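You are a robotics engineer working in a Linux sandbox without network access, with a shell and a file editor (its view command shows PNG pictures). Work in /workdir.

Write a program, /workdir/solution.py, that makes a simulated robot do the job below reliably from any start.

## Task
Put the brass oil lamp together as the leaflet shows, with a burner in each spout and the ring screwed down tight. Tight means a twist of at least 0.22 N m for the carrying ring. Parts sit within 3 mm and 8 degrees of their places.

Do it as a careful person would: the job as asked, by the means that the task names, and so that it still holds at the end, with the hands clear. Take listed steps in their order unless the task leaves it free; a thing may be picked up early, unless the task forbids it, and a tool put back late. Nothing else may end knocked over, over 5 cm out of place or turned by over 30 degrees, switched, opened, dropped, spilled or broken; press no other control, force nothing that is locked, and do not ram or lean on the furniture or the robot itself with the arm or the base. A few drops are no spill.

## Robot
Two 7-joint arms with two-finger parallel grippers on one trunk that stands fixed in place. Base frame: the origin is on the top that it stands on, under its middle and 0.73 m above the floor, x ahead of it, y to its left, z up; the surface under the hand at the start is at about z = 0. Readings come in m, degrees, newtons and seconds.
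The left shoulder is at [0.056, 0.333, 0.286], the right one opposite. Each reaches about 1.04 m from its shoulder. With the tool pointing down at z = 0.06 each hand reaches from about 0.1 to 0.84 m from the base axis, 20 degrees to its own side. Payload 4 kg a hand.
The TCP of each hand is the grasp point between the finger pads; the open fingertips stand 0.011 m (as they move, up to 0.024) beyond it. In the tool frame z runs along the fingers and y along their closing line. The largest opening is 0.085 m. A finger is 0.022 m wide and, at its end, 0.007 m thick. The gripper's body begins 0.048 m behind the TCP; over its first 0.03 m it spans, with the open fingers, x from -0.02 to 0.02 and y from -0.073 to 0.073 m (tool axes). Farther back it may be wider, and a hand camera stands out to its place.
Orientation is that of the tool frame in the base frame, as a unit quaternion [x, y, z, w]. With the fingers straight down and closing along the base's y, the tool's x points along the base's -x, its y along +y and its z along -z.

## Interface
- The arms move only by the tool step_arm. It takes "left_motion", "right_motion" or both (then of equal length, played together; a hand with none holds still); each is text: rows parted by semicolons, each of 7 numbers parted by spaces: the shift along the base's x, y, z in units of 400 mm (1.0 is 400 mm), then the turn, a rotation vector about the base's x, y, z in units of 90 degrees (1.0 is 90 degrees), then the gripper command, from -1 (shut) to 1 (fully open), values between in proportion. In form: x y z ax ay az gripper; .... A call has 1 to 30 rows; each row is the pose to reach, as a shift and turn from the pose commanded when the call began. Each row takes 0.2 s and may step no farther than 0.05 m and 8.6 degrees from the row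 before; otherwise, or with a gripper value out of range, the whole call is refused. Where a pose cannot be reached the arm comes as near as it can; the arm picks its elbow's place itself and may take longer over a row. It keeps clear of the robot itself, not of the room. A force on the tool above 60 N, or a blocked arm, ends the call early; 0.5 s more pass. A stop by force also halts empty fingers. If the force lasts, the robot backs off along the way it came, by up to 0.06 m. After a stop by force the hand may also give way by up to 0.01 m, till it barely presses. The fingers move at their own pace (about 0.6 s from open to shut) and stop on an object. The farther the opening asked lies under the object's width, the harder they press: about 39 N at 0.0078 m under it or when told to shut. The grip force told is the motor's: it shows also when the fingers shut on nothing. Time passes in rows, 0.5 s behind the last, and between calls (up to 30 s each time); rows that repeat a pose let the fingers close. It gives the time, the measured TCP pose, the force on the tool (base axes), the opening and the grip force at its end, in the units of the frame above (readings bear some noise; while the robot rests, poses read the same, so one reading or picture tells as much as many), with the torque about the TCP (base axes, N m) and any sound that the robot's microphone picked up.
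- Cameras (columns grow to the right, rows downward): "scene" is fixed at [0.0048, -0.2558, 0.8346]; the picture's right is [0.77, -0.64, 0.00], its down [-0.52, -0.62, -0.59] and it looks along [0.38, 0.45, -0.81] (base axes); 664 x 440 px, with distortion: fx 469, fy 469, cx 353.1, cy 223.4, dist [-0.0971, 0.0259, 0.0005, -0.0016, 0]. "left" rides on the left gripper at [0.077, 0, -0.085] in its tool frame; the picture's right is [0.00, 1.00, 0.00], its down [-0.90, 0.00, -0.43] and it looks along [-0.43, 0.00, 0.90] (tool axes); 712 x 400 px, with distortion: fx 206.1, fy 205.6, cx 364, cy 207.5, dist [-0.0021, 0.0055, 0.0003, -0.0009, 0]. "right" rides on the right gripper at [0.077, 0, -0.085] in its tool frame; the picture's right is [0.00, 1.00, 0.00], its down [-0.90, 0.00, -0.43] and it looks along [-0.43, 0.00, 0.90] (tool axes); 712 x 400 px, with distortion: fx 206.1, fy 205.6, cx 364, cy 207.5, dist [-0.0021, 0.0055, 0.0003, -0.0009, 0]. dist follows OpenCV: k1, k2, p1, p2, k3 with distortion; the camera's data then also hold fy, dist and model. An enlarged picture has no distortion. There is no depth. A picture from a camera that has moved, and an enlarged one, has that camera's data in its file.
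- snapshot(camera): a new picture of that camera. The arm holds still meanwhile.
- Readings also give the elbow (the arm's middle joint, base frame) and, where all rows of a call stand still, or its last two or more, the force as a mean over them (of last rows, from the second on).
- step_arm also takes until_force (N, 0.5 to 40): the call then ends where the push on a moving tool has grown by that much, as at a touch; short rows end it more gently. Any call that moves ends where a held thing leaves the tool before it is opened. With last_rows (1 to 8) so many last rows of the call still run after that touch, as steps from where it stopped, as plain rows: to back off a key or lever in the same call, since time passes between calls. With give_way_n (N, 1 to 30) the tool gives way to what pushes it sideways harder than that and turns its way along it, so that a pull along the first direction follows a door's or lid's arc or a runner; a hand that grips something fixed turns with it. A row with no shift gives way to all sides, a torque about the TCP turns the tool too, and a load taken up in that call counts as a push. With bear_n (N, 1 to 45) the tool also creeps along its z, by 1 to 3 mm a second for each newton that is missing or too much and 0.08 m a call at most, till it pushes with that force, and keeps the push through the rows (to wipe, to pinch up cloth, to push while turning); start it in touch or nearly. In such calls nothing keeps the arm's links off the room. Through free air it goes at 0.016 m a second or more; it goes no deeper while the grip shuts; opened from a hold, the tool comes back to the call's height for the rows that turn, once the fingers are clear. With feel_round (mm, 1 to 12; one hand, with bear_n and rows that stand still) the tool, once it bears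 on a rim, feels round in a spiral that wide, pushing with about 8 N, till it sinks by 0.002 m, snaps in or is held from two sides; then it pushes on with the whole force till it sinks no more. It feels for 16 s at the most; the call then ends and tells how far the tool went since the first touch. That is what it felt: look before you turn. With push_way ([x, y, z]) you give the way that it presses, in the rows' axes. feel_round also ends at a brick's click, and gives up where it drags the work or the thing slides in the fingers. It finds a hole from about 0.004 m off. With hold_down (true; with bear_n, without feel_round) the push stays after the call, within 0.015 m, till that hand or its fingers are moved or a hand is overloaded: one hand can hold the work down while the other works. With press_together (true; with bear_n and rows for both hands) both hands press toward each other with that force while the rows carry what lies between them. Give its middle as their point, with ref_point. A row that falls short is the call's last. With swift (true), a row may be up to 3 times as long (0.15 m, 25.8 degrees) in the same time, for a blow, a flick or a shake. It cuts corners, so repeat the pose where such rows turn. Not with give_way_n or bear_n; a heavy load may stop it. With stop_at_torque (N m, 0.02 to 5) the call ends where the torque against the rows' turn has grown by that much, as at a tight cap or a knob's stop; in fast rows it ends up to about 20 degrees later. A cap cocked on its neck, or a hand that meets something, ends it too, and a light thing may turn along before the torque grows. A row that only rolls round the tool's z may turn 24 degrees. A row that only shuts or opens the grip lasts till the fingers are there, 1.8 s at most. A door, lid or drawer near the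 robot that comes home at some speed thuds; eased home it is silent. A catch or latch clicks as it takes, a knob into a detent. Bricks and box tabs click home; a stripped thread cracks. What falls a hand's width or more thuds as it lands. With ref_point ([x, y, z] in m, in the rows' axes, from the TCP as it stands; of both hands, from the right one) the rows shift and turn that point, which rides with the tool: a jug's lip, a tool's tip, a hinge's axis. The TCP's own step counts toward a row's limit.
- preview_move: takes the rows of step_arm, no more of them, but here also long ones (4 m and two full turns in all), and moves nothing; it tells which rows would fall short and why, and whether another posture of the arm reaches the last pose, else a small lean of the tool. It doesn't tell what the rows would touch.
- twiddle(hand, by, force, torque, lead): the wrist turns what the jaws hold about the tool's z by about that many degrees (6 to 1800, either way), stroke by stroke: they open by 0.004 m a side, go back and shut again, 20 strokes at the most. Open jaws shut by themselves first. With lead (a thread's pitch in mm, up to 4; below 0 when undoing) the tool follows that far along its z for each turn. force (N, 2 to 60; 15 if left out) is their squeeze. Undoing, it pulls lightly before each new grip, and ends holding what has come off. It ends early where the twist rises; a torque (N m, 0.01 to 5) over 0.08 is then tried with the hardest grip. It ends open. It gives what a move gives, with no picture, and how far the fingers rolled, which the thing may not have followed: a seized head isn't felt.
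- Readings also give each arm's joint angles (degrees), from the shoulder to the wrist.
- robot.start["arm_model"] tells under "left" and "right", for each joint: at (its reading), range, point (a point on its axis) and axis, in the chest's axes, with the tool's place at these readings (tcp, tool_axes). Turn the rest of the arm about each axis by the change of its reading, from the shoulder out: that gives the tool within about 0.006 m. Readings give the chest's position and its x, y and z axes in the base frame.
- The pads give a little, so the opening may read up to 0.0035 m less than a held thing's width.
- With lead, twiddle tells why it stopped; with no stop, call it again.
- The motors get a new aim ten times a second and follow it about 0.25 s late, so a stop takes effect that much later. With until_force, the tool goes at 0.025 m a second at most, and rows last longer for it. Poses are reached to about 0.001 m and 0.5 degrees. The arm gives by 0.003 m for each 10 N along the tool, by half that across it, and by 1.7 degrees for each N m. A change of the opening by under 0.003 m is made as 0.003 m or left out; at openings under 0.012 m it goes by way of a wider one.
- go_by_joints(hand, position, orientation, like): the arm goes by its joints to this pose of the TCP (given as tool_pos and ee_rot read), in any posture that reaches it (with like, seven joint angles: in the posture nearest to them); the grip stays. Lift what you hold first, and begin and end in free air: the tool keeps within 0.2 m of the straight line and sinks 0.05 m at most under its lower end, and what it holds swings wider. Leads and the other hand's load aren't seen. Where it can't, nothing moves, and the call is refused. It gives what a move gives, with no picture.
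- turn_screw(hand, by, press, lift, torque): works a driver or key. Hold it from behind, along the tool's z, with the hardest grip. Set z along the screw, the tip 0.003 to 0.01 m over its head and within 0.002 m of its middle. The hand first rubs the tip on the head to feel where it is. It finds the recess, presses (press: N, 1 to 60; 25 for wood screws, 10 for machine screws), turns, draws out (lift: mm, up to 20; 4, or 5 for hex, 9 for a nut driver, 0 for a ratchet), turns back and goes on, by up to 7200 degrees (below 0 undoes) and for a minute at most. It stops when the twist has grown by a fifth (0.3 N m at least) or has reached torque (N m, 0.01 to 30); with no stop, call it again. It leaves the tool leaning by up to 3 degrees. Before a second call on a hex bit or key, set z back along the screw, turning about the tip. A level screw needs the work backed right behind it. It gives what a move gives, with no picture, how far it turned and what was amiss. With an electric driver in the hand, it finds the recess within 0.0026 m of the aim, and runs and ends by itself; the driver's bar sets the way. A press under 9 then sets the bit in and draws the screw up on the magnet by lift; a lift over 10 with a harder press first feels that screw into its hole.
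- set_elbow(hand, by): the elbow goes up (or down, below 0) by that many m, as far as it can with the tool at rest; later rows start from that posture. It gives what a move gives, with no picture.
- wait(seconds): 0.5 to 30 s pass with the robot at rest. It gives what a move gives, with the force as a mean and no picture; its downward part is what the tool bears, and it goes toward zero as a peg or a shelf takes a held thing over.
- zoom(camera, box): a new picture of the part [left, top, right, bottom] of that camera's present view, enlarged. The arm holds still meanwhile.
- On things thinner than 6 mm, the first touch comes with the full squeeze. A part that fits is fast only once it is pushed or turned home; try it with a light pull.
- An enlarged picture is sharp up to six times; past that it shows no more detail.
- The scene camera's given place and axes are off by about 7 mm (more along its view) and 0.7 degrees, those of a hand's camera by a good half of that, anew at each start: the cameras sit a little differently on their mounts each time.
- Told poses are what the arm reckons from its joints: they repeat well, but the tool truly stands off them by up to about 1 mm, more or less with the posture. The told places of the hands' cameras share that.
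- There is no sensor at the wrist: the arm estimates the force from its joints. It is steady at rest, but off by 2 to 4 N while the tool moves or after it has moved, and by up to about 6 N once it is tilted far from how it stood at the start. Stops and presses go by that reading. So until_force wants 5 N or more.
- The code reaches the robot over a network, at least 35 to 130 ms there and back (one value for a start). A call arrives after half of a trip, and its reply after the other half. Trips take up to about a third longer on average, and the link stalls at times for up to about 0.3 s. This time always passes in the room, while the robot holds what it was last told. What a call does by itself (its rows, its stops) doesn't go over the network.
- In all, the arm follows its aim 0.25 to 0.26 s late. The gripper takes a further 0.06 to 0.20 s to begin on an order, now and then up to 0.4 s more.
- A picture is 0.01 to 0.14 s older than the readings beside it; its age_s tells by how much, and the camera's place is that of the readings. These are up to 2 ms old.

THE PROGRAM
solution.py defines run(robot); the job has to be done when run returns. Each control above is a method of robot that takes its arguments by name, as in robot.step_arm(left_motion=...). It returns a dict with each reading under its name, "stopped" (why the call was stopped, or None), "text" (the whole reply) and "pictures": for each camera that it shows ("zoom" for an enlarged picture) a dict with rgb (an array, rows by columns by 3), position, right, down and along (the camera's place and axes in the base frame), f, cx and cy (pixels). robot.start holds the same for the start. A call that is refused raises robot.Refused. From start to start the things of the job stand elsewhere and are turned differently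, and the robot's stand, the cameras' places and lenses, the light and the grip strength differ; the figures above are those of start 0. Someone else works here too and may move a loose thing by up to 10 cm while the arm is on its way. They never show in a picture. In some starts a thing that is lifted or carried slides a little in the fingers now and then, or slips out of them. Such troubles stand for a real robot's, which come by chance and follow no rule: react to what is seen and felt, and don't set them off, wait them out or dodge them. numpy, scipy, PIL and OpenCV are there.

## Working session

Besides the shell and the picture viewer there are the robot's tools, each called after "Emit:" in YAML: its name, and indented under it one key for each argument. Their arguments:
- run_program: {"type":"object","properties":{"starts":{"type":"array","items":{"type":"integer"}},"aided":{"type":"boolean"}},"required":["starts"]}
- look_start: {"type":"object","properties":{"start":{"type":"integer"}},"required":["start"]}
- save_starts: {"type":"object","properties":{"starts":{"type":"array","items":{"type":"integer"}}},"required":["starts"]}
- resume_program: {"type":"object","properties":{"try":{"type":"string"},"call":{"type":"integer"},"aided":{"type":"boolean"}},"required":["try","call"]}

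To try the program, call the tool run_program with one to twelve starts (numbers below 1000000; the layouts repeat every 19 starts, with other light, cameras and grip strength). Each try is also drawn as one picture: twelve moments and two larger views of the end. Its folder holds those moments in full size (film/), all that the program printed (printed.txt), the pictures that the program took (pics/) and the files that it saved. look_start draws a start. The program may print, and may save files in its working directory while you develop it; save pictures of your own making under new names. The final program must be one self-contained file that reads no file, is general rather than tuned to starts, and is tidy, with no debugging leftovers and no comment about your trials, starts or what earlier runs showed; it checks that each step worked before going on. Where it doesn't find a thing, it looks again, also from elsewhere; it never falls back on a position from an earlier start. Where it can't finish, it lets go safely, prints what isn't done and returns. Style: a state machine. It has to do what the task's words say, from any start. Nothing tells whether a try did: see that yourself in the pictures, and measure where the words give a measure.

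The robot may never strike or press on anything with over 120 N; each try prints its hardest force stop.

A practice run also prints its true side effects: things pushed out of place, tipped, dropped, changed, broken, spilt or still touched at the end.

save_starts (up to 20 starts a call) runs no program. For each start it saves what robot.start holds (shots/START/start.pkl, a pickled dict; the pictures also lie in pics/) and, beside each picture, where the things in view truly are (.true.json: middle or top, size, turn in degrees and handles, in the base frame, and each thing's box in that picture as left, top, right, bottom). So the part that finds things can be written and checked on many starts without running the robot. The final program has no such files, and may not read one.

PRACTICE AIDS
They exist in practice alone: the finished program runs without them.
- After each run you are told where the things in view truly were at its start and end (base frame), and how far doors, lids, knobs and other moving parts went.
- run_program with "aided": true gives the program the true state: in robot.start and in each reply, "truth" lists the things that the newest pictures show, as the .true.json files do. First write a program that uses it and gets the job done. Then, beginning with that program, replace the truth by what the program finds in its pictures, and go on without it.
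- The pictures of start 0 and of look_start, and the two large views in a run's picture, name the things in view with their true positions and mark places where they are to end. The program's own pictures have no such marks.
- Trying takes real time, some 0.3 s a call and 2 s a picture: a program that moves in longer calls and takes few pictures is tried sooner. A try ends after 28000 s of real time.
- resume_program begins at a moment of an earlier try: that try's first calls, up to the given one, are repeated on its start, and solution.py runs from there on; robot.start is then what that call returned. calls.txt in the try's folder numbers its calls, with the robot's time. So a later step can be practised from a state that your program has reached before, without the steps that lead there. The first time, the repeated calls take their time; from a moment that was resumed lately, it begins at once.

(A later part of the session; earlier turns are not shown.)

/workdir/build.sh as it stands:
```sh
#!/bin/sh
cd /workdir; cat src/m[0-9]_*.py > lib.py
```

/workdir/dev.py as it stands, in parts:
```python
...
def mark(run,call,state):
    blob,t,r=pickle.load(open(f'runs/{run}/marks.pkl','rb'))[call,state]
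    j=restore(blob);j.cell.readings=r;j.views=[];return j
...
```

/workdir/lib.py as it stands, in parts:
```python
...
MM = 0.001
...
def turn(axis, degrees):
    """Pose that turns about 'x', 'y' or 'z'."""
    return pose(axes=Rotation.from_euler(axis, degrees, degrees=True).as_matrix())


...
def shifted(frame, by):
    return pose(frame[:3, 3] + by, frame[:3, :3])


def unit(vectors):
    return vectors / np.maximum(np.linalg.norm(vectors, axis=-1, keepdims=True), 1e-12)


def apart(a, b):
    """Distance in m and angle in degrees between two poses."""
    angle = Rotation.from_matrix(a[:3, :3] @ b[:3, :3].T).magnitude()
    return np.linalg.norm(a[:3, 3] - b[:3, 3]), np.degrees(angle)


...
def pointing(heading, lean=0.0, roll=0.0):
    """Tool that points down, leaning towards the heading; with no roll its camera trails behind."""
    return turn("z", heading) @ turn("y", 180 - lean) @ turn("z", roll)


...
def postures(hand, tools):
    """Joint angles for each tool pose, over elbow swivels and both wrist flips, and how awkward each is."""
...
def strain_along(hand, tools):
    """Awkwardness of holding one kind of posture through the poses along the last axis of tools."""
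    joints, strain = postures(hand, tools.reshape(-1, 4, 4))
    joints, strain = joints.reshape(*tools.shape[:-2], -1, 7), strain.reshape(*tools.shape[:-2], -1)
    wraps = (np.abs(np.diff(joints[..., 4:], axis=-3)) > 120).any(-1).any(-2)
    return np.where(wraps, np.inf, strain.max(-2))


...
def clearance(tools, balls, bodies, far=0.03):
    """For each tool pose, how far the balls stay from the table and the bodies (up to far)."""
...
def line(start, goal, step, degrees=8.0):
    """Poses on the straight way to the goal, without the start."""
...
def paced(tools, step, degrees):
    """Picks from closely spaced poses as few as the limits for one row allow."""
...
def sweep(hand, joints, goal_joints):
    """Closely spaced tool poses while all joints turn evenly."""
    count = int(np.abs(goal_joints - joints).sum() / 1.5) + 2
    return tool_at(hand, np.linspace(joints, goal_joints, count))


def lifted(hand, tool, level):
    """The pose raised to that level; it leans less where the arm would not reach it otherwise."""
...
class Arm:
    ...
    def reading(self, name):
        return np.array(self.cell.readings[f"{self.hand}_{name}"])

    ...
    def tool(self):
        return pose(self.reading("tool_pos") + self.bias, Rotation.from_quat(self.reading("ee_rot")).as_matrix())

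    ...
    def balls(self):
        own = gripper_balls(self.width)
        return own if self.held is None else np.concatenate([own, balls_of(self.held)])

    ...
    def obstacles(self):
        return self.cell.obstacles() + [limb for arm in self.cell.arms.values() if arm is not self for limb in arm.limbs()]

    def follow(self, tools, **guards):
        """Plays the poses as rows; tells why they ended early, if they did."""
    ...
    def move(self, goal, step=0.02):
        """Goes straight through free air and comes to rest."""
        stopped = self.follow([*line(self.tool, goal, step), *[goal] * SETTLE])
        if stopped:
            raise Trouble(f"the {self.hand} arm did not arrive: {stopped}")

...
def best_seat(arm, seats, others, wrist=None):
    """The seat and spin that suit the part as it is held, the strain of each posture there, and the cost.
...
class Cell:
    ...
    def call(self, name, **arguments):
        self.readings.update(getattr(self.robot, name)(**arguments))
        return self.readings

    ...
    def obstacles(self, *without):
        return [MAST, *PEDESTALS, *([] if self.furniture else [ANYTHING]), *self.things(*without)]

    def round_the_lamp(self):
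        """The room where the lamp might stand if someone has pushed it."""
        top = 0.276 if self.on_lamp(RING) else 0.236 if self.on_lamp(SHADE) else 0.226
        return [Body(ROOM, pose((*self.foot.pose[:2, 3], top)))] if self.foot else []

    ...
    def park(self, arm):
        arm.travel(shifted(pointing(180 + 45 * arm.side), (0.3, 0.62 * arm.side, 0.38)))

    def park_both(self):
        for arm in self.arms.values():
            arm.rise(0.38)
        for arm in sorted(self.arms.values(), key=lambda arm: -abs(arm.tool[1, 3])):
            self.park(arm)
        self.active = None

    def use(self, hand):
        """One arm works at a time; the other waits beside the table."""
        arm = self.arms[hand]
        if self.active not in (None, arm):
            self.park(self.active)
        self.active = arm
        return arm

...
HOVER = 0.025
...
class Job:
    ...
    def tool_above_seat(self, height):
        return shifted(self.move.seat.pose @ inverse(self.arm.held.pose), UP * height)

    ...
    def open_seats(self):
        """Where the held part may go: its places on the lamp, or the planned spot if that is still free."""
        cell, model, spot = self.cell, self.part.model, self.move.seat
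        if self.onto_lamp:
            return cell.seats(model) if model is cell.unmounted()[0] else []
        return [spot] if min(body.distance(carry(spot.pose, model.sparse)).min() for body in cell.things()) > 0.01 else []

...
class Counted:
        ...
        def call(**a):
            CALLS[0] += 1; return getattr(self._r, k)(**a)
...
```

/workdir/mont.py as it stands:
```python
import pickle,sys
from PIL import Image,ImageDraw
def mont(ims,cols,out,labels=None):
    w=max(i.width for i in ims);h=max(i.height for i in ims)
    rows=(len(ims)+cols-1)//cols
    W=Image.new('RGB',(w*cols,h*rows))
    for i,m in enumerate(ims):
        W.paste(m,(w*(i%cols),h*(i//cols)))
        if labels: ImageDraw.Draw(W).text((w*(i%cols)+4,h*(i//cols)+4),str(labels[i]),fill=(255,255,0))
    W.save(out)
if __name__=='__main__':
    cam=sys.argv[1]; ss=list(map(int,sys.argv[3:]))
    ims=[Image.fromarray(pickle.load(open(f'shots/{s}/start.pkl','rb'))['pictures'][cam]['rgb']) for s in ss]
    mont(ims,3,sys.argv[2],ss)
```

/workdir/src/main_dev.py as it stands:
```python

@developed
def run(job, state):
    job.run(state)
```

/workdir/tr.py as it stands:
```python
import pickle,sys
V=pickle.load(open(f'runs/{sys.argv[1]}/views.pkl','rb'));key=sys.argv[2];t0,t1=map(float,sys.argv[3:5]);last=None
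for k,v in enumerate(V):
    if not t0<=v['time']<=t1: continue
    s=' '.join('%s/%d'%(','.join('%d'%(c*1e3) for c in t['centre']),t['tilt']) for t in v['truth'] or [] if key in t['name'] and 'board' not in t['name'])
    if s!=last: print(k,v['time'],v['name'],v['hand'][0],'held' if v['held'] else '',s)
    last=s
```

```bash
cd /workdir && cat > t1.py <<'EOF'
from dev import *
import sys
def explain(arm,goal,wanted):
    cell=arm.cell
    hand=arm.hand;joints=arm.reading('joint angles');start=arm.tool;balls=arm.balls();bodies=arm.obstacles();shunned=cell.round_the_lamp()
    print('start',start[:3,3]*1e3,start[:3,2],joints);print('goal',goal[:3,3]*1e3,goal[:3,2]);print(wanted)
    ends = clearance(np.array([start, goal]), balls, bodies, 6 * MM) - 1.5 * MM
    print(ends)
    top = max(start[2, 3], goal[2, 3])
    for level in (None, *(top + np.arange(0, 0.37, 0.04))):
        first, last = (end if level is None else lifted(hand, end, level) for end in (start, goal))
        rise, fall = line(start, first, 8 * MM), line(last, goal, 8 * MM)
        (leaving, arriving), _ = postures(hand, np.array([first, last]))
        leave = np.abs(leaving - joints)[:, 3:].sum(1) / 40 + np.minimum(strain_along(hand, rise[-1:]), 30)
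        arrive = np.maximum(wanted, strain_along(hand, np.array([last, goal])))
        arrive = arrive + np.abs(arriving - leaving[leave.argmin()]).max(1) / 100
        across = sweep(hand, leaving[leave.argmin()], arriving[arrive.argmin()])
        print(level and round(level,2), 'shun',clearance(np.array([first, last]), balls, shunned), 'legs',np.array([clearance(l,balls,bodies).min() for l in (rise,fall)])*1e3, '%.1f %.1f %.3f %.3f'%(leave.min(),arrive.min(), clearance(across[::3], balls, bodies).min(), clearance(across[::3], balls, shunned).min()), leaving[leave.argmin()].round(), arriving[arrive.argmin()].round())
if __name__=='__main__':
    j=mark(sys.argv[1],int(sys.argv[2]),'AIM')
    cell,arm=j.cell,j.arm
    seat,wanted,cost=best_seat(arm,j.open_seats(),cell.obstacles())
    j.move.seat=seat
    explain(arm,j.tool_above_seat(seat.entry+HOVER),wanted)
EOF
python3 t1.py 030_start2 118; for s in 3 11 10 6; do echo; echo start $s; W=150 ./lg 030_start$s 'grip |refit|found|travel|lower|on lamp|== (PLAN|CHOOSE|PICK|INSERT|RELEASE)|lamp |at grip|shut|seated|touch|turned|calibrate|bias|seat cost|inspect' | head -50; done
```

```text
start [ 356.39 -150.38   89.57] [ 0.06  0.43 -0.9 ] [-28.4  37.6 -52.1 134.8  29.9  10.5  49.5]
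goal [221.07  -2.63  54.97] [ 0.39 -0.19 -0.9 ]
[1.56 1.   0.56 0.25 0.06 0.   0.06 0.3  1.12 2.3  3.65 1.56 1.28  inf  inf 0.34 0.   0.06 0.25 0.56 1.   1.56]
[-0.  0.]
None shun [-0.11 -0.06] legs [-0.39 25.  ] 3.8 1.7 -0.038 -0.153 [-29.  36. -54. 136.  31.  11.  47.] [  73.   39.  -16.  117. -131.  -48.   39.]
0.09 shun [-0.11 -0.05] legs [-0.39 25.  ] 3.8 1.7 -0.024 -0.126 [-29.  36. -54. 136.  31.  11.  47.] [  97.   34.   18.  116.   23.   41. -114.]
0.13 shun [-0.11 -0.05] legs [-5.39 25.  ] 3.4 1.6 -0.014 -0.119 [-36.  31. -63. 133.  15.  19.  59.] [  70.   29.  -20.  114. -140.  -57.   49.]
0.17 shun [-0.09 -0.05] legs [-5.39 25.  ] 2.9 1.6 -0.015 -0.125 [-48.  34. -82. 130.  27.  31.  43.] [ 101.   25.   22.  112.   19.   54. -107.]
0.21 shun [-0.05 -0.04] legs [-6.55 25.  ] 2.6 1.6 0.030 -0.046 [126. -31.  89. 126.  20.  38.  47.] [ 103.   21.   25.  108.   18.   60. -103.]
0.25 shun [-0.01 -0.01] legs [-6.2 25. ] 2.6 1.6 0.030 -0.006 [120. -29.  82. 121.  15.  45.  50.] [ 106.   18.   28.  104.   18.   67. -101.]
0.29 shun [0.03 0.03] legs [-5.39 25.  ] 3.0 1.6 0.030 0.030 [115. -28.  75. 116.  11.  53.  51.] [108.  16.  31.  99.  18.  74. -98.]
0.33 shun [0.03 0.03] legs [-5.45 25.  ] 3.4 1.5 0.030 0.030 [111. -27.  70. 110.   9.  60.  51.] [110.  14.  34.  94.  17.  80. -96.]
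0.37 shun [0.03 0.03] legs [-5.3 25. ] 3.8 1.5 0.030 0.030 [108. -25.  66. 104.   7.  67.  52.] [112.  13.  35.  88.  18.  87. -93.]
0.41 shun [0.03 0.03] legs [-5.39 25.  ] 4.1 1.6 0.030 0.030 [ 99. -18.  65.  97.  -2.  73.  60.] [111.  12.  35.  82.  18.  94. -91.]
0.45 shun [0.03 0.03] legs [-5. 25.] 4.5 2.1 0.030 0.030 [ 99. -17.  64.  90.  -3.  80.  59.] [124.  16.  56.  74.  13.  99. -81.]

start 3
 0.0 0 0 == CLEAR
 18.2 10 6 == SURVEY
 108.5 145 62 plan font True left 0.9 [336.86 122.21 98.92] 0
 130.7 164 73 in hand font 0.93 [-0.8 -0.12 -0.53] mm [ 0.1 0.06 -0.04] deg 0.05
 130.7 164 73 == AIM
 143.6 183 81 in hand font 0.95 [ 0.4 0.25 -0.13] mm [ 0.04 -0.15 -0.01] deg 0.05
 177.1 255 97 plan burner False right 4.1 [ 403. -420. 8.06] 90
 228.4 288 111 in hand burner 0.84 [0.62 0.83 0.44] mm [ 0. -0.2 0. ] deg 0.015
 228.4 288 111 == AIM
 239.2 301 116 in hand burner 0.93 [-0.48 -0.78 -0.24] mm [-0.01 0.08 -0.05] deg 0.015
 257.0 315 127 TROUBLE the shade holder has been moved
 257.0 315 127 == RECOVER
 260.9 317 129 == SURVEY
 326.1 377 167 plan burner True left 5.1 [353.9 185.45 124.16] 0
 349.5 392 180 in hand burner 0.89 [-0.63 -0.28 -0.45] mm [ 0. -0.17 -0. ] deg 0.015
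 349.5 392 180 == AIM
 355.2 397 181 stopped: stopped in row 23 (left hand): the held thing left the tool; the commanded pose is now the measured one [712.61 106.84 413.9 ]
 355.2 397 181 TROUBLE a part slipped out of the left hand
 355.2 397 181 == RECOVER
 355.2 397 181 == SURVEY
 397.4 449 213 plan burner True right 5.9 [318.78 58.21 123.41] 0
 415.0 468 223 slip? 0.76 0.80 shown 0.2
 415.0 468 223 in hand burner 0.76 [-0.41 0.86 -0.36] mm [-0. -0.34 -0.01] deg 0.015
 415.0 468 223 == AIM
 415.0 469 223 TROUBLE no free route for the right arm
 415.0 469 223 == RECOVER
 419.6 474 224 == SURVEY
 429.8 491 235 stopped: stopped in row 9 (right hand): the held thing left the tool; the commanded pose is now the measured one [ 416.14 -455.79 385.0
 429.8 491 235 TROUBLE a part slipped out of the right hand
 429.8 491 235 == RECOVER
 430.6 492 236 == SURVEY
 488.6 573 276 plan burner True left 2.8 [354.13 185.28 124. ] 0
 513.4 597 289 in hand burner 0.87 [ 0.24 -0.47 0.2 ] mm [-0.12 0.1 0. ] deg 0.0157
 513.4 597 289 == AIM
 527.6 617 299 in hand burner 0.90 [-0.08 0.07 -0.05] mm [-0.05 0.12 0. ] deg 0.015
 554.3 646 314 plan burner True right 2.5 [273.03 137.78 123.96] 0
 571.0 660 326 in hand burner 0.86 [-0.36 0.04 -0.2 ] mm [ 0.17 0.52 -0.03] deg 0.015
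 571.0 660 326 == AIM
 584.6 680 336 slip? 0.78 0.81 shown 0.1
 584.6 680 336 in hand burner 0.78 [-0.05 -0.08 0.05] mm [ 0.05 0.17 -0.01] deg 0.015
 597.0 693 342 TROUBLE no burner is to be seen
 597.0 693 342 == RECOVER
 601.8 695 344 == SURVEY
 633.4 728 374 TROUBLE no burner is to be seen
 633.4 728 374 == RECOVER
 639.1 731 375 == SURVEY
 670.7 764 404 TROUBLE no burner is to be seen
 670.7 764 404 == RECOVER
 674.2 766 405 == SURVEY
 707.1 805 434 TROUBLE no burner is to be seen

start 11
 0.0 0 0 == CLEAR
 17.9 11 6 == SURVEY
 108.3 139 61 plan font True left 1.0 [404.73 144.27 99.86] 0
 130.4 158 72 in hand font 0.95 [-0.64 -0.18 -0.67] mm [-0.12 0.4 0.2 ] deg 0.05
 130.4 158 72 == AIM
 142.6 179 80 in hand font 0.94 [0.05 0.24 0.28] mm [ 0.1 -0.09 0.03] deg 0.05
 160.5 200 83 felt 27.01122442786849 [-0.47 0.03] []
 183.4 227 97 plan burner True left 5.9 [469.3 127.13 125.62] 0
 202.6 245 109 in hand burner 0.80 [ 0.31 -0.15 0.3 ] mm [0.01 0.46 0.05] deg 0.0152
 202.6 245 109 == AIM
 218.8 266 119 in hand burner 0.81 [-0.61 0.47 -0.37] mm [ 0.01 -0.04 0.04] deg 0.0152
 235.7 283 130 plan burner True left 0.5 [419.59 207.86 123.91] 0
 254.2 299 142 in hand burner 0.86 [0. 0.6 0.12] mm [ 0.17 0.24 -0.01] deg 0.0152
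 254.2 299 142 == AIM
 269.8 322 152 in hand burner 0.86 [-0.48 -0.51 -0.21] mm [ 0.15 -0.16 -0.01] deg 0.0152
 293.3 348 167 plan burner True left 0.4 [339.03 158.43 125.56] 0
 307.9 360 177 in hand burner 0.81 [-0.05 0.32 0.02] mm [ 0.01 -0.11 0. ] deg 0.0152
 307.9 360 177 == AIM
 320.1 374 187 in hand burner 0.87 [-0.11 0.01 -0.01] mm [-0. -0.03 -0. ] deg 0.0152
 339.8 389 197 plan burner True right 1.3 [387.88 78.01 125.08] 0
 354.1 399 207 in hand burner 0.83 [-0.25 -0.15 0.06] mm [ 0. 0.18 -0. ] deg 0.0152
 354.1 399 207 == AIM
 370.3 420 217 in hand burner 0.91 [-0.01 0. 0.21] mm [-0.02 0.15 0.01] deg 0.0152
 394.8 445 230 plan dome True left 0.0 [404.55 144.1 146.11] 0
 413.2 463 242 in hand dome 0.93 [0.09 0.32 0.11] mm [-0.19 0.05 -0. ] deg 0.0224
 413.2 463 242 == AIM
 425.2 482 250 in hand dome 0.93 [ 0. -0.34 0.04] mm [ 0.1 -0.1 -0. ] deg 0.0224
 455.1 528 269 plan shade holder True left 0.4 [404.43 143.3 187.19] 0
 482.0 555 281 slip? 0.75 0.76 shown 0.2
 482.0 555 281 in hand shade holder 0.75 [-0.36 -0.11 -0.04] mm [ 0.03 -0.24 0.07] deg 0.0248
 482.0 555 281 == AIM
 497.1 575 289 in hand shade holder 0.81 [0.39 0.2 0.24] mm [-0.06 0.29 0.02] deg 0.0248
 521.0 622 292 stopped: stopped in row 2 (left hand): it sank and bears again, or is held from two sides; the commanded pose is now the measured one [
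 537.0 675 301 plan ring False right 12.3 [ 420. -420. 0.] 0
 584.8 705 313 in hand ring 0.90 [ 0.99 -0.02 0.42] mm [ 0.11 -0.14 -0.07] deg 0.0208
 584.8 705 313 == AIM
 591.2 714 317 in hand ring 0.93 [0.86 0.16 0.48] mm [ 0.02 -0.26 -0.02] deg 0.0208
 608.7 729 327 plan ring True right 1.6 [404.33 143.35 210.77] 0
 623.1 743 337 in hand ring 0.94 [-0.23 -0.3 -0.11] mm [-0.05 -0.28 -0.03] deg 0.0076
 623.1 743 337 == AIM
 640.4 769 346 in hand ring 0.88 [-0.15 0.25 -0.14] mm [0.13 0.22 0.03] deg 0.0076
 647.1 778 348 == SCREW
 653.4 795 349 == SCREW
 668.5 820 354 == SCREW
 682.8 843 359 == SCREW
 697.3 866 364 == SCREW
 711.6 891 369 == SCREW
 726.1 917 374 == SCREW
 742.2 948 379 == SCREW
 755.1 970 384 stopped: stopped in row 21 (right hand): the torque grew by the amount asked; the commanded pose is now the measured one [405.03 143.41

start 10
 0.0 0 0 == CLEAR
 17.8 10 6 == SURVEY
 121.1 156 68 plan font True left 0.6 [404.44 -83.18 100.47] 0
 140.8 172 79 stopped: stopped in row 8 (left hand): the held thing left the tool; the commanded pose is now the measured one [328.35 133.49 106.15] [
 140.8 177 80 slip? 0.14 0.35 shown 9.7
 140.8 177 80 in hand font 0.14 [-0.23 -0.13 -0.14] mm [ 0.01 -0.26 -0.04] deg 0.0248
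 140.8 177 80 == SET_DOWN
 147.5 182 81 TROUBLE a part slipped out of the left hand
 147.5 182 81 == RECOVER
 153.1 185 84 == SURVEY
 186.9 222 113 plan font True left 0.6 [404.44 -83.18 100.47] 0
 208.7 241 125 in hand font 0.92 [ 0.01 0.25 -0.54] mm [-0.2 0.37 -0.02] deg 0.0505
 208.7 241 125 == AIM
 221.5 262 133 in hand font 0.88 [ 0.16 0.05 -0.01] mm [ 0.08 0.06 -0.06] deg 0.0505
 264.4 309 151 plan burner True left 7.4 [462.22 -48.83 125.22] 0
 281.0 319 155 TROUBLE the burner has been moved
 281.0 319 155 == RECOVER
 282.0 319 156 == SURVEY
 327.4 366 192 plan burner True left 8.1 [370.38 -25.87 124.68] 0
 343.0 373 196 TROUBLE the burner has been moved
 343.0 373 196 == RECOVER
 344.0 374 197 == SURVEY
 390.9 415 233 plan burner True left 7.6 [461.41 -49.72 124.5 ] 0
 404.7 423 237 TROUBLE the burner has been moved
 404.7 423 237 == RECOVER
 405.6 423 238 == SURVEY
 449.9 470 274 plan burner True left 7.6 [461.51 -49.74 124.38] 0
 466.5 480 278 TROUBLE the burner has been moved
 466.5 480 278 == RECOVER
 467.4 481 279 == SURVEY
 512.1 528 315 plan burner True right 1.7 [461.46 -49.71 124.48] 0
 533.2 544 327 in hand burner 1.00 [ 0.22 -0.13 0.23] mm [-0.07 0.95 -0.04] deg 0.0155
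 533.2 544 327 == AIM
 547.9 563 337 in hand burner 0.99 [-0.34 -0.31 -0.18] mm [-0.11 -0.61 -0.06] deg 0.0152
 570.7 584 351 plan burner True left 8.8 [369.72 -25.66 124.77] 0
 584.9 592 355 TROUBLE the burner has been moved
 584.9 592 355 == RECOVER
 585.9 593 356 == SURVEY
 629.3 635 392 plan burner True right 1.1 [370.33 -26.21 124.78] 0
 647.1 650 404 in hand burner 0.93 [-0.09 -0.06 0.07] mm [-0.14 0.46 0.03] deg 0.0152
 647.1 650 404 == AIM
 661.5 669 414 in hand burner 0.92 [-0.03 -0.08 0.04] mm [-0.01 0.57 0. ] deg 0.0152
 681.0 687 427 plan burner True left 9.9 [ 347.1 -117.18 124.88] 0
 688.9 692 429 TROUBLE no free route for the left arm
 688.9 692 429 == RECOVER
 689.9 692 430 == SURVEY
 731.1 733 466 plan burner True left 9.0 [ 346.97 -117.16 124.89] 0
 745.0 742 470 TROUBLE the burner has been moved
 745.0 742 470 == GIVE_UP
Not done: a burner is not on the lamp; a dome is not on the lamp; a shade holder is not on the lamp; a ring is not on the lamp. Last trouble, in pick:

start 6
 0.0 0 0 == CLEAR
 14.0 8 5 == SURVEY
 106.3 130 65 plan font True left 0.7 [378.13 157.79 99.48] 0
 127.3 148 75 in hand font 0.90 [ 0.32 -0.19 -0.56] mm [0.01 1.23 0.06] deg 0.05
 127.3 148 75 == AIM
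 139.8 165 83 in hand font 0.85 [-1.17 -0.31 0.97] mm [-0.07 -1.37 0. ] deg 0.05
 154.0 184 87 stopped: stopped in row 2 (left hand): it sank and bears again, or is held from two sides; the commanded pose is now the measured one [3
 182.7 280 102 plan burner False left 1.6 [163. 20. 7.99] 90
 237.4 313 115 in hand burner 0.95 [ 0.15 -0.29 0.26] mm [ 0. -0.16 -0.01] deg 0.0151
 237.4 313 115 == AIM
 242.7 320 119 in hand burner 0.90 [-0.16 0.03 -0.02] mm [ 0. 0.14 -0.03] deg 0.0151
 251.7 328 125 TROUBLE the shade holder has been moved
 251.7 328 125 == RECOVER
 256.1 331 127 == SURVEY
 298.1 372 163 plan burner True right 5.2 [443.48 148.43 123.59] 0
 314.8 383 173 in hand burner 0.83 [-0.53 0.58 -0.24] mm [ 0. -0.07 0.04] deg 0.0151
 314.8 383 173 == AIM
 331.0 404 183 slip? 0.73 0.78 shown 0.2
 331.0 404 183 in hand burner 0.73 [ 1.33 -0.26 1.1 ] mm [-0. 0.36 0.02] deg 0.0151
 359.9 429 197 plan burner True left 2.4 [386.36 225.71 124.81] 0
 390.4 454 211 slip? 0.74 0.79 shown 8.5
 390.4 454 211 in hand burner 0.74 [-0.06 -0.68 0.02] mm [ 0.09 -0.18 0.01] deg 0.0156
 390.4 454 211 == AIM
 406.0 474 221 in hand burner 0.79 [-0.07 0.13 -0.02] mm [ 0.11 -0.11 0.01] deg 0.0156
 438.2 502 236 plan burner True left 2.0 [311.79 166.35 123.84] 0
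 470.3 525 250 in hand burner 0.84 [ 0.24 -0.1 0.28] mm [-0.02 0.21 0. ] deg 0.0156
 470.3 525 250 == AIM
 485.1 543 260 in hand burner 0.89 [0.05 0.02 0.15] mm [-0.02 0.03 0. ] deg 0.0156
 504.1 562 273 plan burner True left 0.5 [370.38 92.52 123.3 ] 0
 523.4 578 285 in hand burner 0.88 [ 0.22 -0.22 0.16] mm [-0.12 0.38 0. ] deg 0.0151
 523.4 578 285 == AIM
 537.6 596 295 in hand burner 0.89 [0.18 0.12 0.13] mm [-0.01 0.18 0. ] deg 0.0151
 556.5 615 306 plan dome True left 0.1 [378.25 158.22 145.51] 0
 571.5 628 316 in hand dome 0.97 [0.02 0.25 0.02] mm [0.03 0.29 0.01] deg 0.0231
 571.5 628 316 == AIM
 584.9 648 324 in hand dome 0.99 [-1.13 -0.63 -0.61] mm [-0.36 -0.05 -0.09] deg 0.0219
 614.0 677 337 plan shade holder True right 4.2 [378.85 159.25 185. ] 0
 635.7 694 349 in hand shade holder 0.97 [-0.48 0.85 -0.02] mm [-0.11 -0.26 0. ] deg 0.0248
 635.7 694 349 == AIM
 645.8 705 353 TROUBLE the right arm did not arrive: out of reach
 645.8 705 353 == RECOVER
 645.8 705 353 == SURVEY
 679.0 757 381 == AIM
 697.6 777 385 TROUBLE the right arm did not arrive: out of reach
 697.6 777 385 == RECOVER
 698.5 778 386 == SURVEY
 702.3 782 388 stopped: stopped in row 12 (right hand): the held thing left the tool; the commanded pose is now the measured one [ 296.64 -293.86 419.
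 702.3 782 388 TROUBLE a part slipped out of the right hand
 702.3 782 388 == RECOVER
 702.3 782 388 == SURVEY
```

```bash
cd /workdir && python3 tr.py 030_start3 burner 340 480 | cut -c1-150 | head -30; python3 tr.py 030_start6 shade 690 760 | head; python3 tr.py 030_start10 font 130 190 | head; ls runs/030_start3 runs/030_start3/film; grep -n -B1 -A1 "left the tool" runs/030_start3/calls.txt | cut -c1-400; head -5 runs/030_start3/calls.txt | cut -c1-300
```

```text
53 340.2 PICK l  401,-439,8/90 171,-128,17/0 213,8,8/90 290,-110,23/0
55 349.5 PICK l held 401,-439,8/90 171,-128,17/0 213,8,68/90 290,-110,23/0
56 359.0 SURVEY l  401,-439,8/90 171,-128,17/0 421,321,-722/90 290,-110,23/0
67 415.0 PICK r held 400,-439,68/90 171,-128,17/0 421,321,-722/90 290,-110,23/0
68 423.4 SURVEY r held 289,-335,400/85 171,-128,17/0 421,321,-722/90 290,-110,23/0
69 426.7 SURVEY r held 358,-107,399/85 171,-128,17/0 421,321,-722/90 290,-110,23/0
70 432.7 SURVEY r  1492,-1144,-722/90 171,-128,17/0 421,321,-722/90 290,-110,23/0
127 703.9 SURVEY r  361,-285,21/67
24 130.7 PICK l  322,132,39/0 521,256,28/31
26 140.8 PICK l held 323,132,39/0 521,256,28/31
runs/030_start3:
calls.txt
film
film.png
log.txt
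marks.pkl
pics
printed.txt
solution.py
views.pkl

runs/030_start3/film:
00_0s.png
01_28s.png
02_51s.png
03_76s.png
04_119s.png
05_160s.png
06_235s.png
07_307s.png
08_383s.png
09_479s.png
10_590s.png
11_722s.png
1 1.2 s step_arm
2 2.5 s step_arm
3 9.1 s step_arm
4 10.2 s step_arm
5 16.8 s step_arm
```

```bash
cd /workdir && grep -rl "preview" src runs/*/printed.txt 2>/dev/null | head; W=190 ./lg 030_start6 'refit|found|  grip|lower' | sed -n '/^ 614.0.*plan shade/,/^ 702.3/p'; W=190 ./lg 030_start2 'refit|found|  grip|lower' | sed -n '/TROUBLE no free route/,$p' | head -30
```

```text
src/e1.py
 614.0 677 337 plan shade holder True right 4.2 [378.85 159.25 185. ] 0
 614.0 677 337 == PICK
 625.1 684 341 travel right 24 1 [ 71.5 50.3 77.4 118.6 130.1 -74.1 -146.4] None
 631.6 690 346 at grip [ 0.1 -0.26 0.46] mm [-0.03 0.13 0.06] deg [ 0.6 -1.1 0.3]
 633.0 691 347 shut 0.0248 29.0 [ 0.7 -0.9 0.3] [ 0.01 -0.26 0.48] mm [-0.03 0.13 0.06] deg
 635.7 694 349 in hand shade holder 0.97 [-0.48 0.85 -0.02] mm [-0.11 -0.26 0. ] deg 0.0248
 635.7 694 349 == AIM
 635.7 694 349 seat cost 1.2 [378.85 159.25 185. ]
 644.9 704 351 travel right 39 0 [ 175.5 -34.7 104.9 78.1 61. 56.5 -175.4] out of reach
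 645.8 705 353 travel right 7 0 [ 175.4 -35.3 104.3 78.3 59.7 57. -175. ] out of reach
 645.8 705 353 TROUBLE the right arm did not arrive: out of reach
 645.8 705 353 == RECOVER
 645.8 705 353 == SURVEY
 650.1 710 354 travel right 15 0 [119.3 -35. 58.5 90.2 30.9 107.2 -55.8] None
 653.3 716 359 travel right 6 0 [172.2 -30.2 97.5 69.9 30.8 103.7 -65.5] None
 658.4 723 364 travel right 15 0 [ 73.4 -38.7 76.1 85.1 38.2 102.4 -36.1] None
 662.4 728 366 travel left 9 0 [-10. -2.7 -18.4 88.5 -0.7 93.9 -8.6] None
 665.3 732 371 travel left 5 0 [ 15.4 18.2 -35.8 67.3 10.7 97.6 -48.5] None
 670.0 740 376 travel left 9 0 [ -6.1 32.7 -23.6 68.6 -12. 87.7 -73.5] None
 672.6 743 378 travel left 6 0 [-28.3 3.2 -18.6 107.4 -18. 85.9 -46.6] None
 679.0 750 380 travel left 25 0 [ 7.8 4.8 -62.7 108.5 23.2 86.7 43.8] None
 679.0 751 381 lamp [-0.33 -1.06 0.16] 0.0 deg
 679.0 752 381 on lamp? font 0.97 0.99 [377.97 157.85 99.49] -7
 679.0 752 381 on lamp? burner 0.85 0.89 [443.62 150.24 123.26] -7
 679.0 752 381 on lamp? burner 0.83 0.87 [386.05 223.32 123.28] 83
 679.0 752 381 on lamp? burner 0.86 0.89 [311.95 166.23 123.3 ] 173
 679.0 752 381 on lamp? burner 0.80 0.92 [369.78 91.74 123.25] -97
 679.0 752 381 on lamp? dome 0.93 1.00 [378.44 157.97 145.35] -0
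 679.0 757 381 on lamp? shade holder 0.19 0.12 [378.64 159.1 184.39] 18
 679.0 757 381 == AIM
 691.2 769 382 travel left 22 0 [-55.6 8.6 -5.7 83.8 0.7 87.5 5.2] None
 691.2 769 382 seat cost 0.8 [378.52 158.19 185.16]
 695.8 774 383 travel right 21 0 [ 175.2 -51.7 93.5 75.8 48.9 84.8 -161.1] out of reach
 697.6 777 385 travel right 5 1 [ 175.5 -50.9 92.5 73.7 48.5 87.1 -160.5] out of reach
 697.6 777 385 TROUBLE the right arm did not arrive: out of reach
 697.6 777 385 == RECOVER
 698.5 778 386 == SURVEY
 702.3 782 388 stopped: stopped in row 12 (right hand): the held thing left the tool; the commanded pose is now the measured one [ 296.64 -293.86 419.54] [-0.1 -1.4 0.4] 0.0
 240.6 307 118 TROUBLE no free route for the right arm
 240.6 307 118 == RECOVER
 243.2 310 119 == SURVEY
 247.0 314 120 travel right 13 0 [-109.4 9.1 -122.9 90.5 7.7 94.5 -13.4] None
 250.0 319 125 travel right 6 0 [-114.4 -21.5 -124.9 66.9 -17.6 99.8 -15.8] None
 254.8 327 130 travel right 14 0 [-175.5 -30.7 -86.6 81.9 -31.1 98.9 41.1] out of reach
 256.5 330 133 travel right 1 0 [-175.6 -31. -84.3 80. -31.5 100.9 41.6] out of reach
 256.5 330 133 TROUBLE the right arm did not arrive: out of reach
 256.5 330 133 == RECOVER
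 257.3 330 134 == SURVEY
 259.9 334 135 travel right 7 0 [-106.9 -33.4 -56.3 90. -28.6 108.1 45.9] None
 263.1 340 140 travel right 7 0 [-113.4 -36.9 -97.4 58.1 -39.4 110.9 -2.4] None
 267.4 348 145 travel right 15 0 [-175.2 -28.9 -88.4 82.1 -29.3 97.1 39.5] out of reach
 269.1 350 148 travel right 1 0 [-175.7 -29.7 -86.2 80.1 -30.4 99.9 40.3] out of reach
 269.1 350 148 TROUBLE the right arm did not arrive: out of reach
 269.1 350 148 == RECOVER
 269.9 351 149 == SURVEY
 273.7 355 151 travel right 8 0 [-111.1 -22.6 -79.2 83.3 -22.5 101. 28.1] None
 276.2 360 156 travel right 4 0 [-113.9 -35.4 -89.8 65.8 -38. 109.9 9.8] None
 280.8 367 161 travel right 13 0 [-175. -28.5 -89.2 82.2 -28.7 96.6 38.5] out of reach
 283.2 369 164 travel right 1 0 [-175.1 -26.1 -90.4 82.3 -26.5 95.5 36.8] out of reach
 283.2 369 164 TROUBLE the right arm did not arrive: out of reach
 283.2 369 164 == RECOVER
 284.0 370 165 == SURVEY
 289.3 375 167 travel right 8 0 [-97.1 -24.4 -65.4 88.2 -22.5 101.8 28.8] None
 292.2 380 172 travel right 6 0 [-105.5 -37. -92. 61.8 -40. 110.9 -3.7] None
 296.7 386 177 travel right 15 0 [-175.4 -29. -88.8 81.8 -29.4 97.6 38.8] out of reach
 298.5 387 180 travel right 1 0 [-175.1 -27. -90.2 81.1 -27.3 97. 37.2] out of reach
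 298.5 387 180 TROUBLE the right arm did not arrive: out of reach
 298.5 387 180 == RECOVER
```

```bash
cd /workdir && cat > src/x3.py <<'EOF'

@developed
def run(job, state):
    cell=job.cell; arm=cell.arms['right']; robot=cell.robot
    print(robot.start['arm_model']['right'])
    def rows_text(tools):
        start=arm.tool
        rows = [[*(tool - start)[:3, 3] / 0.4, *Rotation.from_matrix(tool[:3, :3] @ start[:3, :3].T).as_rotvec(degrees=True) / 90, 1] for tool in tools]
        return "; ".join(" ".join(f"{value:.5f}" for value in row) for row in rows)
    def prev(tools):
        t=time.time()
        try:
            r=robot.preview_move(right_motion=rows_text(tools))
            print({k:v for k,v in r.items() if k!='pictures'}, time.time()-t)
        except robot.Refused as e: print('refused',e)
    T=arm.tool
    prev([shifted(T,(0.1,-0.2,0))])
    prev([shifted(T,(0.1,-0.2,0)),shifted(T,(0.9,-0.2,0)),T])
    prev([T@turn('z',a) for a in range(-30,-330,-30)])
    prev([T@turn('z',a) for a in range(30,330,30)])
    prev([shifted(T,(0.1,-0.2,0))@turn('y',a) for a in range(0,100,20)])
    rng=np.random.default_rng(1)
    cell.park(cell.arms['left']) if 0 else None
    for k in range(14):
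        goal=shifted(pointing(rng.uniform(0,360),rng.uniform(0,60),rng.uniform(0,360)),(rng.uniform(.25,.5),rng.uniform(-.5,-.05),rng.uniform(.36,.45)))
        joints,strain=postures('right',goal[None])
        if not np.isfinite(strain.min()): continue
        like=joints[0,strain.argmin()];q0=arm.reading('joint angles');t0=cell.readings['time_s']
        path=sweep('right',q0,like);d=unit((goal-arm.tool)[:3,3]);rel=path[:,:3,3]-goal[:3,3]
        print('from',q0,'like',like,'maxjoint %.0f'%np.abs(like-q0).max(),'off %.2f sink %.2f'%(np.linalg.norm(np.cross(rel,d),axis=1).max(),min(goal[2,3],arm.tool[2,3])-path[:,2,3].min()))
        try:
            r=cell.call('go_by_joints',hand='right',position=goal[:3,3].tolist(),orientation=Rotation.from_matrix(goal[:3,:3]).as_quat().tolist(),like=like.tolist())
            print('   got',arm.reading('joint angles'),'dt %.1f'%(r['time_s']-t0),apart(arm.tool,goal),r['text'][:200] if k<2 else '')
            arm.follow([goal]*5);print('   rest',arm.reading('joint angles'))
        except robot.Refused as e: print('   refused',e)
EOF
cat mk.sh; ./mk.sh; cat lib.py src/x3.py > solution.py
```

```text
#!/bin/sh
./build.sh; cat lib.py src/main_dev.py > solution.py; python3 -c "import ast;ast.parse(open('solution.py').read())"
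```

Emit:
run_program:
  starts: [0]

```text
start 0: the program ran to its end; ended at 109 s after 29 calls; force stops 0; side effects: none; picture: runs/031_start0/film.png
truly, at the start (base frame, m): lamp foot middle [0.395, 0.141, 0.111], turned -68.0 degrees; lamp font middle [0.315, 0.383, 0.039], turned -50.0 degrees; wick burner middle [0.387, 0.028, 0.017], turned -94.0 degrees; wick burner middle [0.167, -0.033, 0.017], turned 49.0 degrees; wick burner middle [0.34, -0.008, 0.023], turned -90.0 degrees; wick burner middle [0.34, -0.06, 0.023], turned -90.0 degrees; font dome middle [0.503, 0.41, 0.036], turned 105.0 degrees; shade holder middle [0.395, -0.09, 0.04], turned 93.0 degrees; carrying ring middle [0.301, -0.157, 0.013], turned 84.0 degrees; burner board middle [0.385, -0.06, 0.013], turned -90.0 degrees; pegged board middle [0.385, 0.36, 0.013], turned -90.0 degrees; lamp leaflet middle [0.606, 0.15, 0.133], turned -90.0 degrees
truly, at the end (base frame, m): lamp foot middle [0.395, 0.141, 0.111], turned -68.0 degrees; lamp font middle [0.315, 0.383, 0.039], turned -50.0 degrees; wick burner middle [0.387, 0.028, 0.017], turned -94.0 degrees; wick burner middle [0.167, -0.033, 0.017], turned 49.0 degrees; wick burner middle [0.34, -0.008, 0.023], turned -90.0 degrees; wick burner middle [0.34, -0.06, 0.023], turned -90.0 degrees; font dome middle [0.503, 0.41, 0.036], turned 105.0 degrees; shade holder middle [0.395, -0.09, 0.04], turned 93.0 degrees; carrying ring middle [0.301, -0.157, 0.013], turned 84.0 degrees; pegged board middle [0.385, 0.36, 0.013], turned -90.0 degrees; lamp leaflet middle [0.606, 0.15, 0.133], turned -90.0 degrees; burner board middle [0.385, -0.06, 0.013], turned -90.0 degrees
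end t=108 mounted=0 tight=False troubles=[]
```

```bash
cd /workdir && cut -c1-900 runs/031_start0/log.txt
```

```text
{'at': [31.37, 15.08, -12.96, 85.74, 3.52, 79.54, 135.49], 'range': [[-175.0, 175.0], [-126.0, 126.0], [-175.0, 175.0], [2.0, 145.0], [-175.0, 175.0], [-117.0, 117.0], [-175.0, 175.0]], 'point': [[0.06, -0.33, -0.1283], [0.0628, -0.3346, 0.0], [0.1128, -0.3116, 0.2032], [0.1551, -0.2785, 0.4067], [0.2969, -0.1302, 0.3693], [0.3711, -0.057, 0.3502], [0.3712, -0.0571, 0.1827]], 'axis': [[0.0, 0.0, 1.0], [-0.5205, 0.8538, 0.0], [-0.2221, -0.1354, -0.9656], [-0.6922, 0.7193, 0.0584], [-0.7013, -0.6895, 0.181], [-0.7014, 0.7128, -0.002], [-0.0018, 0.001, 1.0]], 'slides': [False, False, False, False, False, False, False], 'tcp': [0.3715, -0.0572, 0.0407], 'tool_axes': [[-1.0, -0.0004, -0.0018], [-0.0004, 1.0, -0.001], [0.0018, -0.001, -1.0]]}
{'stopped': None, 'text': 'every row is in reach', 'every row is in reach': ''} 0.1531670093536377
{'stopped': None, 'text': 'right hand would fall short: row 2, 3 (row 2: joint 4, 6, 7 at its end (1 is at the shoulder); short by 0.569 m and 0.0 degrees; another posture of the arm reaches the last pose)', 'right hand would fall short': 'row 2, 3 (row 2: joint 4, 6, 7 at its end (1 is at the shoulder); short by 0.569 m and 0.0 degrees; another posture of the arm reaches the last pose)'} 0.40097713470458984
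{'stopped': None, 'text': 'right hand would fall short: row 4, 5, 6, 7 (row 4: joint 6, 7 at its end (1 is at the shoulder); short by 0.001 m and 23.0 degrees; another posture of the arm reaches the last pose)', 'right hand would fall short': 'row 4, 5, 6, 7 (row 4: joint 6, 7 at its end (1 is at the shoulder); short by 0.001 m and 23.0 degrees; another posture of the arm reaches the last pose)'} 0.33671998977661133
{'stopped': None, 'text': 'right hand would fall short: row 7, 8, 9 (row 7: joint 6, 7 at its end (1 is at the shoulder); short by 0.002 m and 52.0 degrees; another posture of the arm reaches the last pose)', 'right hand would fall short': 'row 7, 8, 9 (row 7: joint 6, 7 at its end (1 is at the shoulder); short by 0.002 m and 52.0 degrees; another posture of the arm reaches the last pose)'} 0.6751890182495117
{'stopped': None, 'text': 'right hand would fall short: row 3, 4, 5 (row 3: joint 6 at its end (1 is at the shoulder); short by 0.001 m and 8.0 degrees; no clear posture reaches the last pose from here)', 'right hand would fall short': 'row 3, 4, 5 (row 3: joint 6 at its end (1 is at the shoulder); short by 0.001 m and 8.0 degrees; no clear posture reaches the last pose from here)'} 0.2498786449432373
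from [ 31.4  15.1 -13.   85.7   3.5  79.5 135.5] like [ -35.21  -12.25  -83.83   92.69   10.96   97.03 -126.9 ] maxjoint 262 off 0.03 sink 0.00
   got [ -41.3  -15.   -83.5   91.6    9.2   95.7 -120.5] dt 14.0 (np.float64(0.0005584151255046836), np.float64(0.28468886244909336)) time_s: 14.0
left_tool_pos: [0.4278, 0.3348, 0.3439]
left_ee_rot: [0.001, 1.0, 0.0, 0.001]
left_contact_force: [-0.1, -0.1, 0.1]
left_ft_torque: [0.0, 0.0, 0.0]
left_width: 0.0851
left_gripper_force: 
   rest [ -41.9  -15.   -83.7   91.2    8.7   96.2 -120.5]
from [ -41.9  -15.   -83.7   91.2    8.7   96.2 -120.5] like [ 25.42 -11.34  23.94  91.65 -10.36  93.62 -19.7 ] maxjoint 108 off 0.01 sink -0.00
   got [ 25.1 -12.1  24.3  92.2 -10.1  93.8 -19. ] dt 5.8 (np.float64(0.0004217708270728398), np.float64(0.08267954016299604)) 
   rest [ 25.  -12.1  24.2  92.2 -10.1  93.8 -19. ]
from [ 25.  -12.1  24.2  92.2 -10.1  93.8 -19. ] like [-39.95 -35.29   0.   117.54 -20.71  59.05  15.77] maxjoint 65 off 0.01 sink 0.00
   got [-40.8 -35.    0.4 117.4 -21.2  59.4  16.9] dt 3.7 (np.float64(0.0007706300109870637), np.float64(0.16523323197658296)) 
   rest [-40.6 -34.9   0.6 117.5 -21.2  59.2  17.1]
from [-40.6 -34.9   0.6 117.5 -21.2  59.2  17.1] like [ 14.95  17.75  -0.02  60.68  -1.16 108.43 126.06] maxjoint 109 off 0.03 sink 0.00
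   got [ 12.3  17.8  -3.3  60.7  -0.2 108.5 125.9] dt 6.2 (np.float64(0.0006873689456980515), np.float64(0.1427675453858168)) 
   rest [ 12.3  17.9  -3.3  60.4  -0.3 108.7 125.8]
from [ 12.3  17.9  -3.3  60.4  -0.3 108.7 125.8] like [ 59.59 -30.78   0.   111.16  22.55  77.15 -31.35] maxjoint 157 off 0.03 sink 0.00
   got [ 60.8 -31.    1.1 111.1  23.1  77.7 -31.3] dt 8.7 (np.float64(0.00024422483067168804), np.float64(0.26938690671705073)) 
   rest [ 60.5 -31.3   0.6 111.4  23.2  77.4 -32. ]
from [ 60.5 -31.3   0.6 111.4  23.2  77.4 -32. ] like [ 37.65  13.52  30.04  72.6    0.05 109.74  83.64] maxjoint 116 off 0.00 sink 0.00
   got [ 35.8  12.2  27.6  73.7   1.1 109.5  83.5] dt 6.6 (np.float64(0.000634875161637447), np.float64(0.15877081823805414)) 
   rest [ 35.7  12.3  27.6  73.4   1.1 109.7  83.6]
from [ 35.7  12.3  27.6  73.4   1.1 109.7  83.6] like [-47.47   7.89  -0.05  94.66 -48.04  89.7   40.43] maxjoint 83 off 0.03 sink 0.03
   got [-46.2   8.2   2.1  94.3 -48.1  90.5  40.9] dt 4.5 (np.float64(0.0006118822689763838), np.float64(0.17095639004526303)) 
   rest [-46.    8.2   2.1  94.3 -48.1  90.4  40.9]
from [-46.    8.2   2.1  94.3 -48.1  90.4  40.9] like [ 27.12  18.2   -0.02  67.22  -3.25  90.92 -86.3 ] maxjoint 127 off 0.02 sink 0.01
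   got [ 25.7  17.9  -1.3  67.6  -3.1  90.7 -86.2] dt 7.1 (np.float64(0.0007742300209982689), np.float64(0.2559288981174429)) 
   rest [ 25.8  18.1  -1.3  67.3  -2.6  91.  -86. ]
from [ 25.8  18.1  -1.3  67.3  -2.6  91.  -86. ] like [29.15 15.13 -0.03 74.39 -0.39 90.33 17.02] maxjoint 103 off 0.00 sink 0.00
   got [28.1 14.9 -0.6 74.6 -0.3 90.4 17.4] dt 6.0 (np.float64(0.0004434636879426223), np.float64(0.15431979406936067)) 
   rest [28.2 14.9 -0.6 74.7 -0.3 90.3 17.3]
from [28.2 14.9 -0.6 74.7 -0.3 90.3 17.3] like [-58.12  27.03 -37.15  70.67 -21.75  94.56  -9.64] maxjoint 86 off 0.04 sink 0.01
   got [-56.1  27.5 -33.3  69.5 -22.8  95.3  -8. ] dt 4.6 (np.float64(0.0007521567198678332), np.float64(0.2194955869345114)) 
   rest [-56.   27.5 -33.2  69.6 -22.8  95.2  -8. ]
from [-56.   27.5 -33.2  69.6 -22.8  95.2  -8. ] like [  12.2   -15.24  -38.22   96.46   16.02   94.26 -118.27] maxjoint 110 off 0.06 sink 0.00
   got [   9.9  -14.9  -38.9   95.7   15.8   94.  -116.7] dt 6.2 (np.float64(0.0003905683141413377), np.float64(0.18876225340921327)) 
   rest [   9.9  -14.9  -39.3   95.7   16.3   94.  -117.1]
from [   9.9  -14.9  -39.3   95.7   16.3   94.  -117.1] like [ 103.69   23.19   46.38   94.56 -151.16  -96.94    0.65] maxjoint 191 off 0.42 sink 0.00
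   got [ 101.6   20.6   42.7   96.  -149.4  -97.9   -1.1] dt 16.5 (np.float64(0.000554263972796765), np.float64(0.27504402076367457)) 
   rest [ 101.9   20.7   42.7   96.3 -149.2  -97.9   -1.6]
```

```bash
cd /workdir && cat > src/x4.py <<'EOF'

@developed
def run(job, state):
    cell=job.cell; robot=cell.robot
    cell.park_both()
    rng=np.random.default_rng(int(cell.readings['left_tool_pos'][0]*1e4))
    data=[]
    for hand in ('right','left'):
        arm=cell.use(hand)
        n=0
        while n<9:
            goal=shifted(pointing(rng.uniform(0,360),rng.uniform(0,55),rng.uniform(0,360)),(rng.uniform(.2,.45),arm.side*rng.uniform(-.1,.45),rng.uniform(.36,.38)))
            joints,strain=postures(hand,goal[None])
            if strain.min()>3: continue
            q0=arm.reading('joint angles')
            like=joints[0,(strain[0]+np.abs(joints[0]-q0)[:,3:].sum(1)/100).argmin()]
            k=np.abs(postures(hand,arm.tool[None])[0][0]-q0)[:,3:].sum(1).argmin()
            path=sweep(hand,postures(hand,arm.tool[None])[0][0,k],like)
            if clearance(path[::3],arm.balls(),arm.obstacles()).min()<0.02: continue
            n+=1
            rows=paced(np.concatenate([[arm.tool],path]),0.047,8.2)
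            for a in range(0,len(rows),5):
                part=rows[a:a+5];q=arm.reading('joint angles');T=arm.tool;t=cell.readings['time_s']
                s=arm.follow(part+part[-1:])
                data.append((hand,q,T,part,arm.reading('joint angles'),s,cell.readings['time_s']-t))
                if s: break
            print(hand,q0,like,arm.reading('joint angles'),s)
    pickle.dump((data,robot.start['arm_model']),open('ik.pkl','wb'))
EOF
cat lib.py src/x4.py > solution.py
```

```text
(no output)
```

Emit:
run_program:
  starts: [0,1]

```text
start 0: the program ran to its end; ended at 146 s after 79 calls; force stops 0; side effects: none; picture: runs/032_start0/film.png
truly, at the start (base frame, m): lamp foot middle [0.395, 0.141, 0.111], turned -68.0 degrees; lamp font middle [0.315, 0.383, 0.039], turned -50.0 degrees; wick burner middle [0.387, 0.028, 0.017], turned -94.0 degrees; wick burner middle [0.167, -0.033, 0.017], turned 49.0 degrees; wick burner middle [0.34, -0.008, 0.023], turned -90.0 degrees; wick burner middle [0.34, -0.06, 0.023], turned -90.0 degrees; font dome middle [0.503, 0.41, 0.036], turned 105.0 degrees; shade holder middle [0.395, -0.09, 0.04], turned 93.0 degrees; carrying ring middle [0.301, -0.157, 0.013], turned 84.0 degrees; burner board middle [0.385, -0.06, 0.013], turned -90.0 degrees; pegged board middle [0.385, 0.36, 0.013], turned -90.0 degrees; lamp leaflet middle [0.606, 0.15, 0.133], turned -90.0 degrees
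truly, at the end (base frame, m): lamp foot middle [0.395, 0.141, 0.111], turned -68.0 degrees; lamp font middle [0.315, 0.383, 0.039], turned -50.0 degrees; wick burner middle [0.387, 0.028, 0.017], turned -94.0 degrees; wick burner middle [0.167, -0.033, 0.017], turned 49.0 degrees; wick burner middle [0.34, -0.008, 0.023], turned -90.0 degrees; wick burner middle [0.34, -0.06, 0.023], turned -90.0 degrees; font dome middle [0.503, 0.41, 0.036], turned 105.0 degrees; shade holder middle [0.395, -0.09, 0.04], turned 93.0 degrees; carrying ring middle [0.301, -0.157, 0.013], turned 84.0 degrees; lamp leaflet middle [0.606, 0.15, 0.133], turned -90.0 degrees; burner board middle [0.385, -0.06, 0.013], turned -90.0 degrees
end t=145 mounted=0 tight=False troubles=[]

start 1: the program ran to its end; ended at 148 s after 79 calls; force stops 0; side effects: none; picture: runs/032_start1/film.png
truly, at the start (base frame, m): lamp foot middle [0.355, -0.141, 0.111], turned -131.0 degrees; lamp font middle [0.352, 0.16, 0.025], turned -166.0 degrees; wick burner middle [0.285, -0.308, 0.023], turned -90.0 degrees; wick burner middle [0.167, -0.327, 0.017], turned 121.0 degrees; wick burner middle [0.34, -0.308, 0.023], turned -90.0 degrees; wick burner middle [0.34, -0.36, 0.023], turned -90.0 degrees; font dome middle [0.479, 0.161, 0.028], turned 121.0 degrees; shade holder middle [0.373, -0.491, 0.024], turned 162.0 degrees; carrying ring middle [0.441, -0.341, 0.024], turned 129.0 degrees; lamp leaflet middle [0.606, -0.15, 0.133], turned -90.0 degrees; pegged board middle [0.385, 0.06, 0.013], turned -90.0 degrees; burner board middle [0.385, -0.36, 0.013], turned -90.0 degrees
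truly, at the end (base frame, m): lamp foot middle [0.355, -0.141, 0.111], turned -131.0 degrees; lamp font middle [0.352, 0.16, 0.025], turned -166.0 degrees; wick burner middle [0.285, -0.308, 0.023], turned -90.0 degrees; wick burner middle [0.167, -0.327, 0.017], turned 121.0 degrees; wick burner middle [0.34, -0.308, 0.023], turned -90.0 degrees; wick burner middle [0.34, -0.36, 0.023], turned -90.0 degrees; font dome middle [0.479, 0.161, 0.028], turned 121.0 degrees; shade holder middle [0.373, -0.491, 0.024], turned 162.0 degrees; carrying ring middle [0.441, -0.341, 0.024], turned 129.0 degrees; lamp leaflet middle [0.606, -0.15, 0.133], turned -90.0 degrees; pegged board middle [0.385, 0.06, 0.013], turned -90.0 degrees
end t=147 mounted=0 tight=False troubles=[]
```

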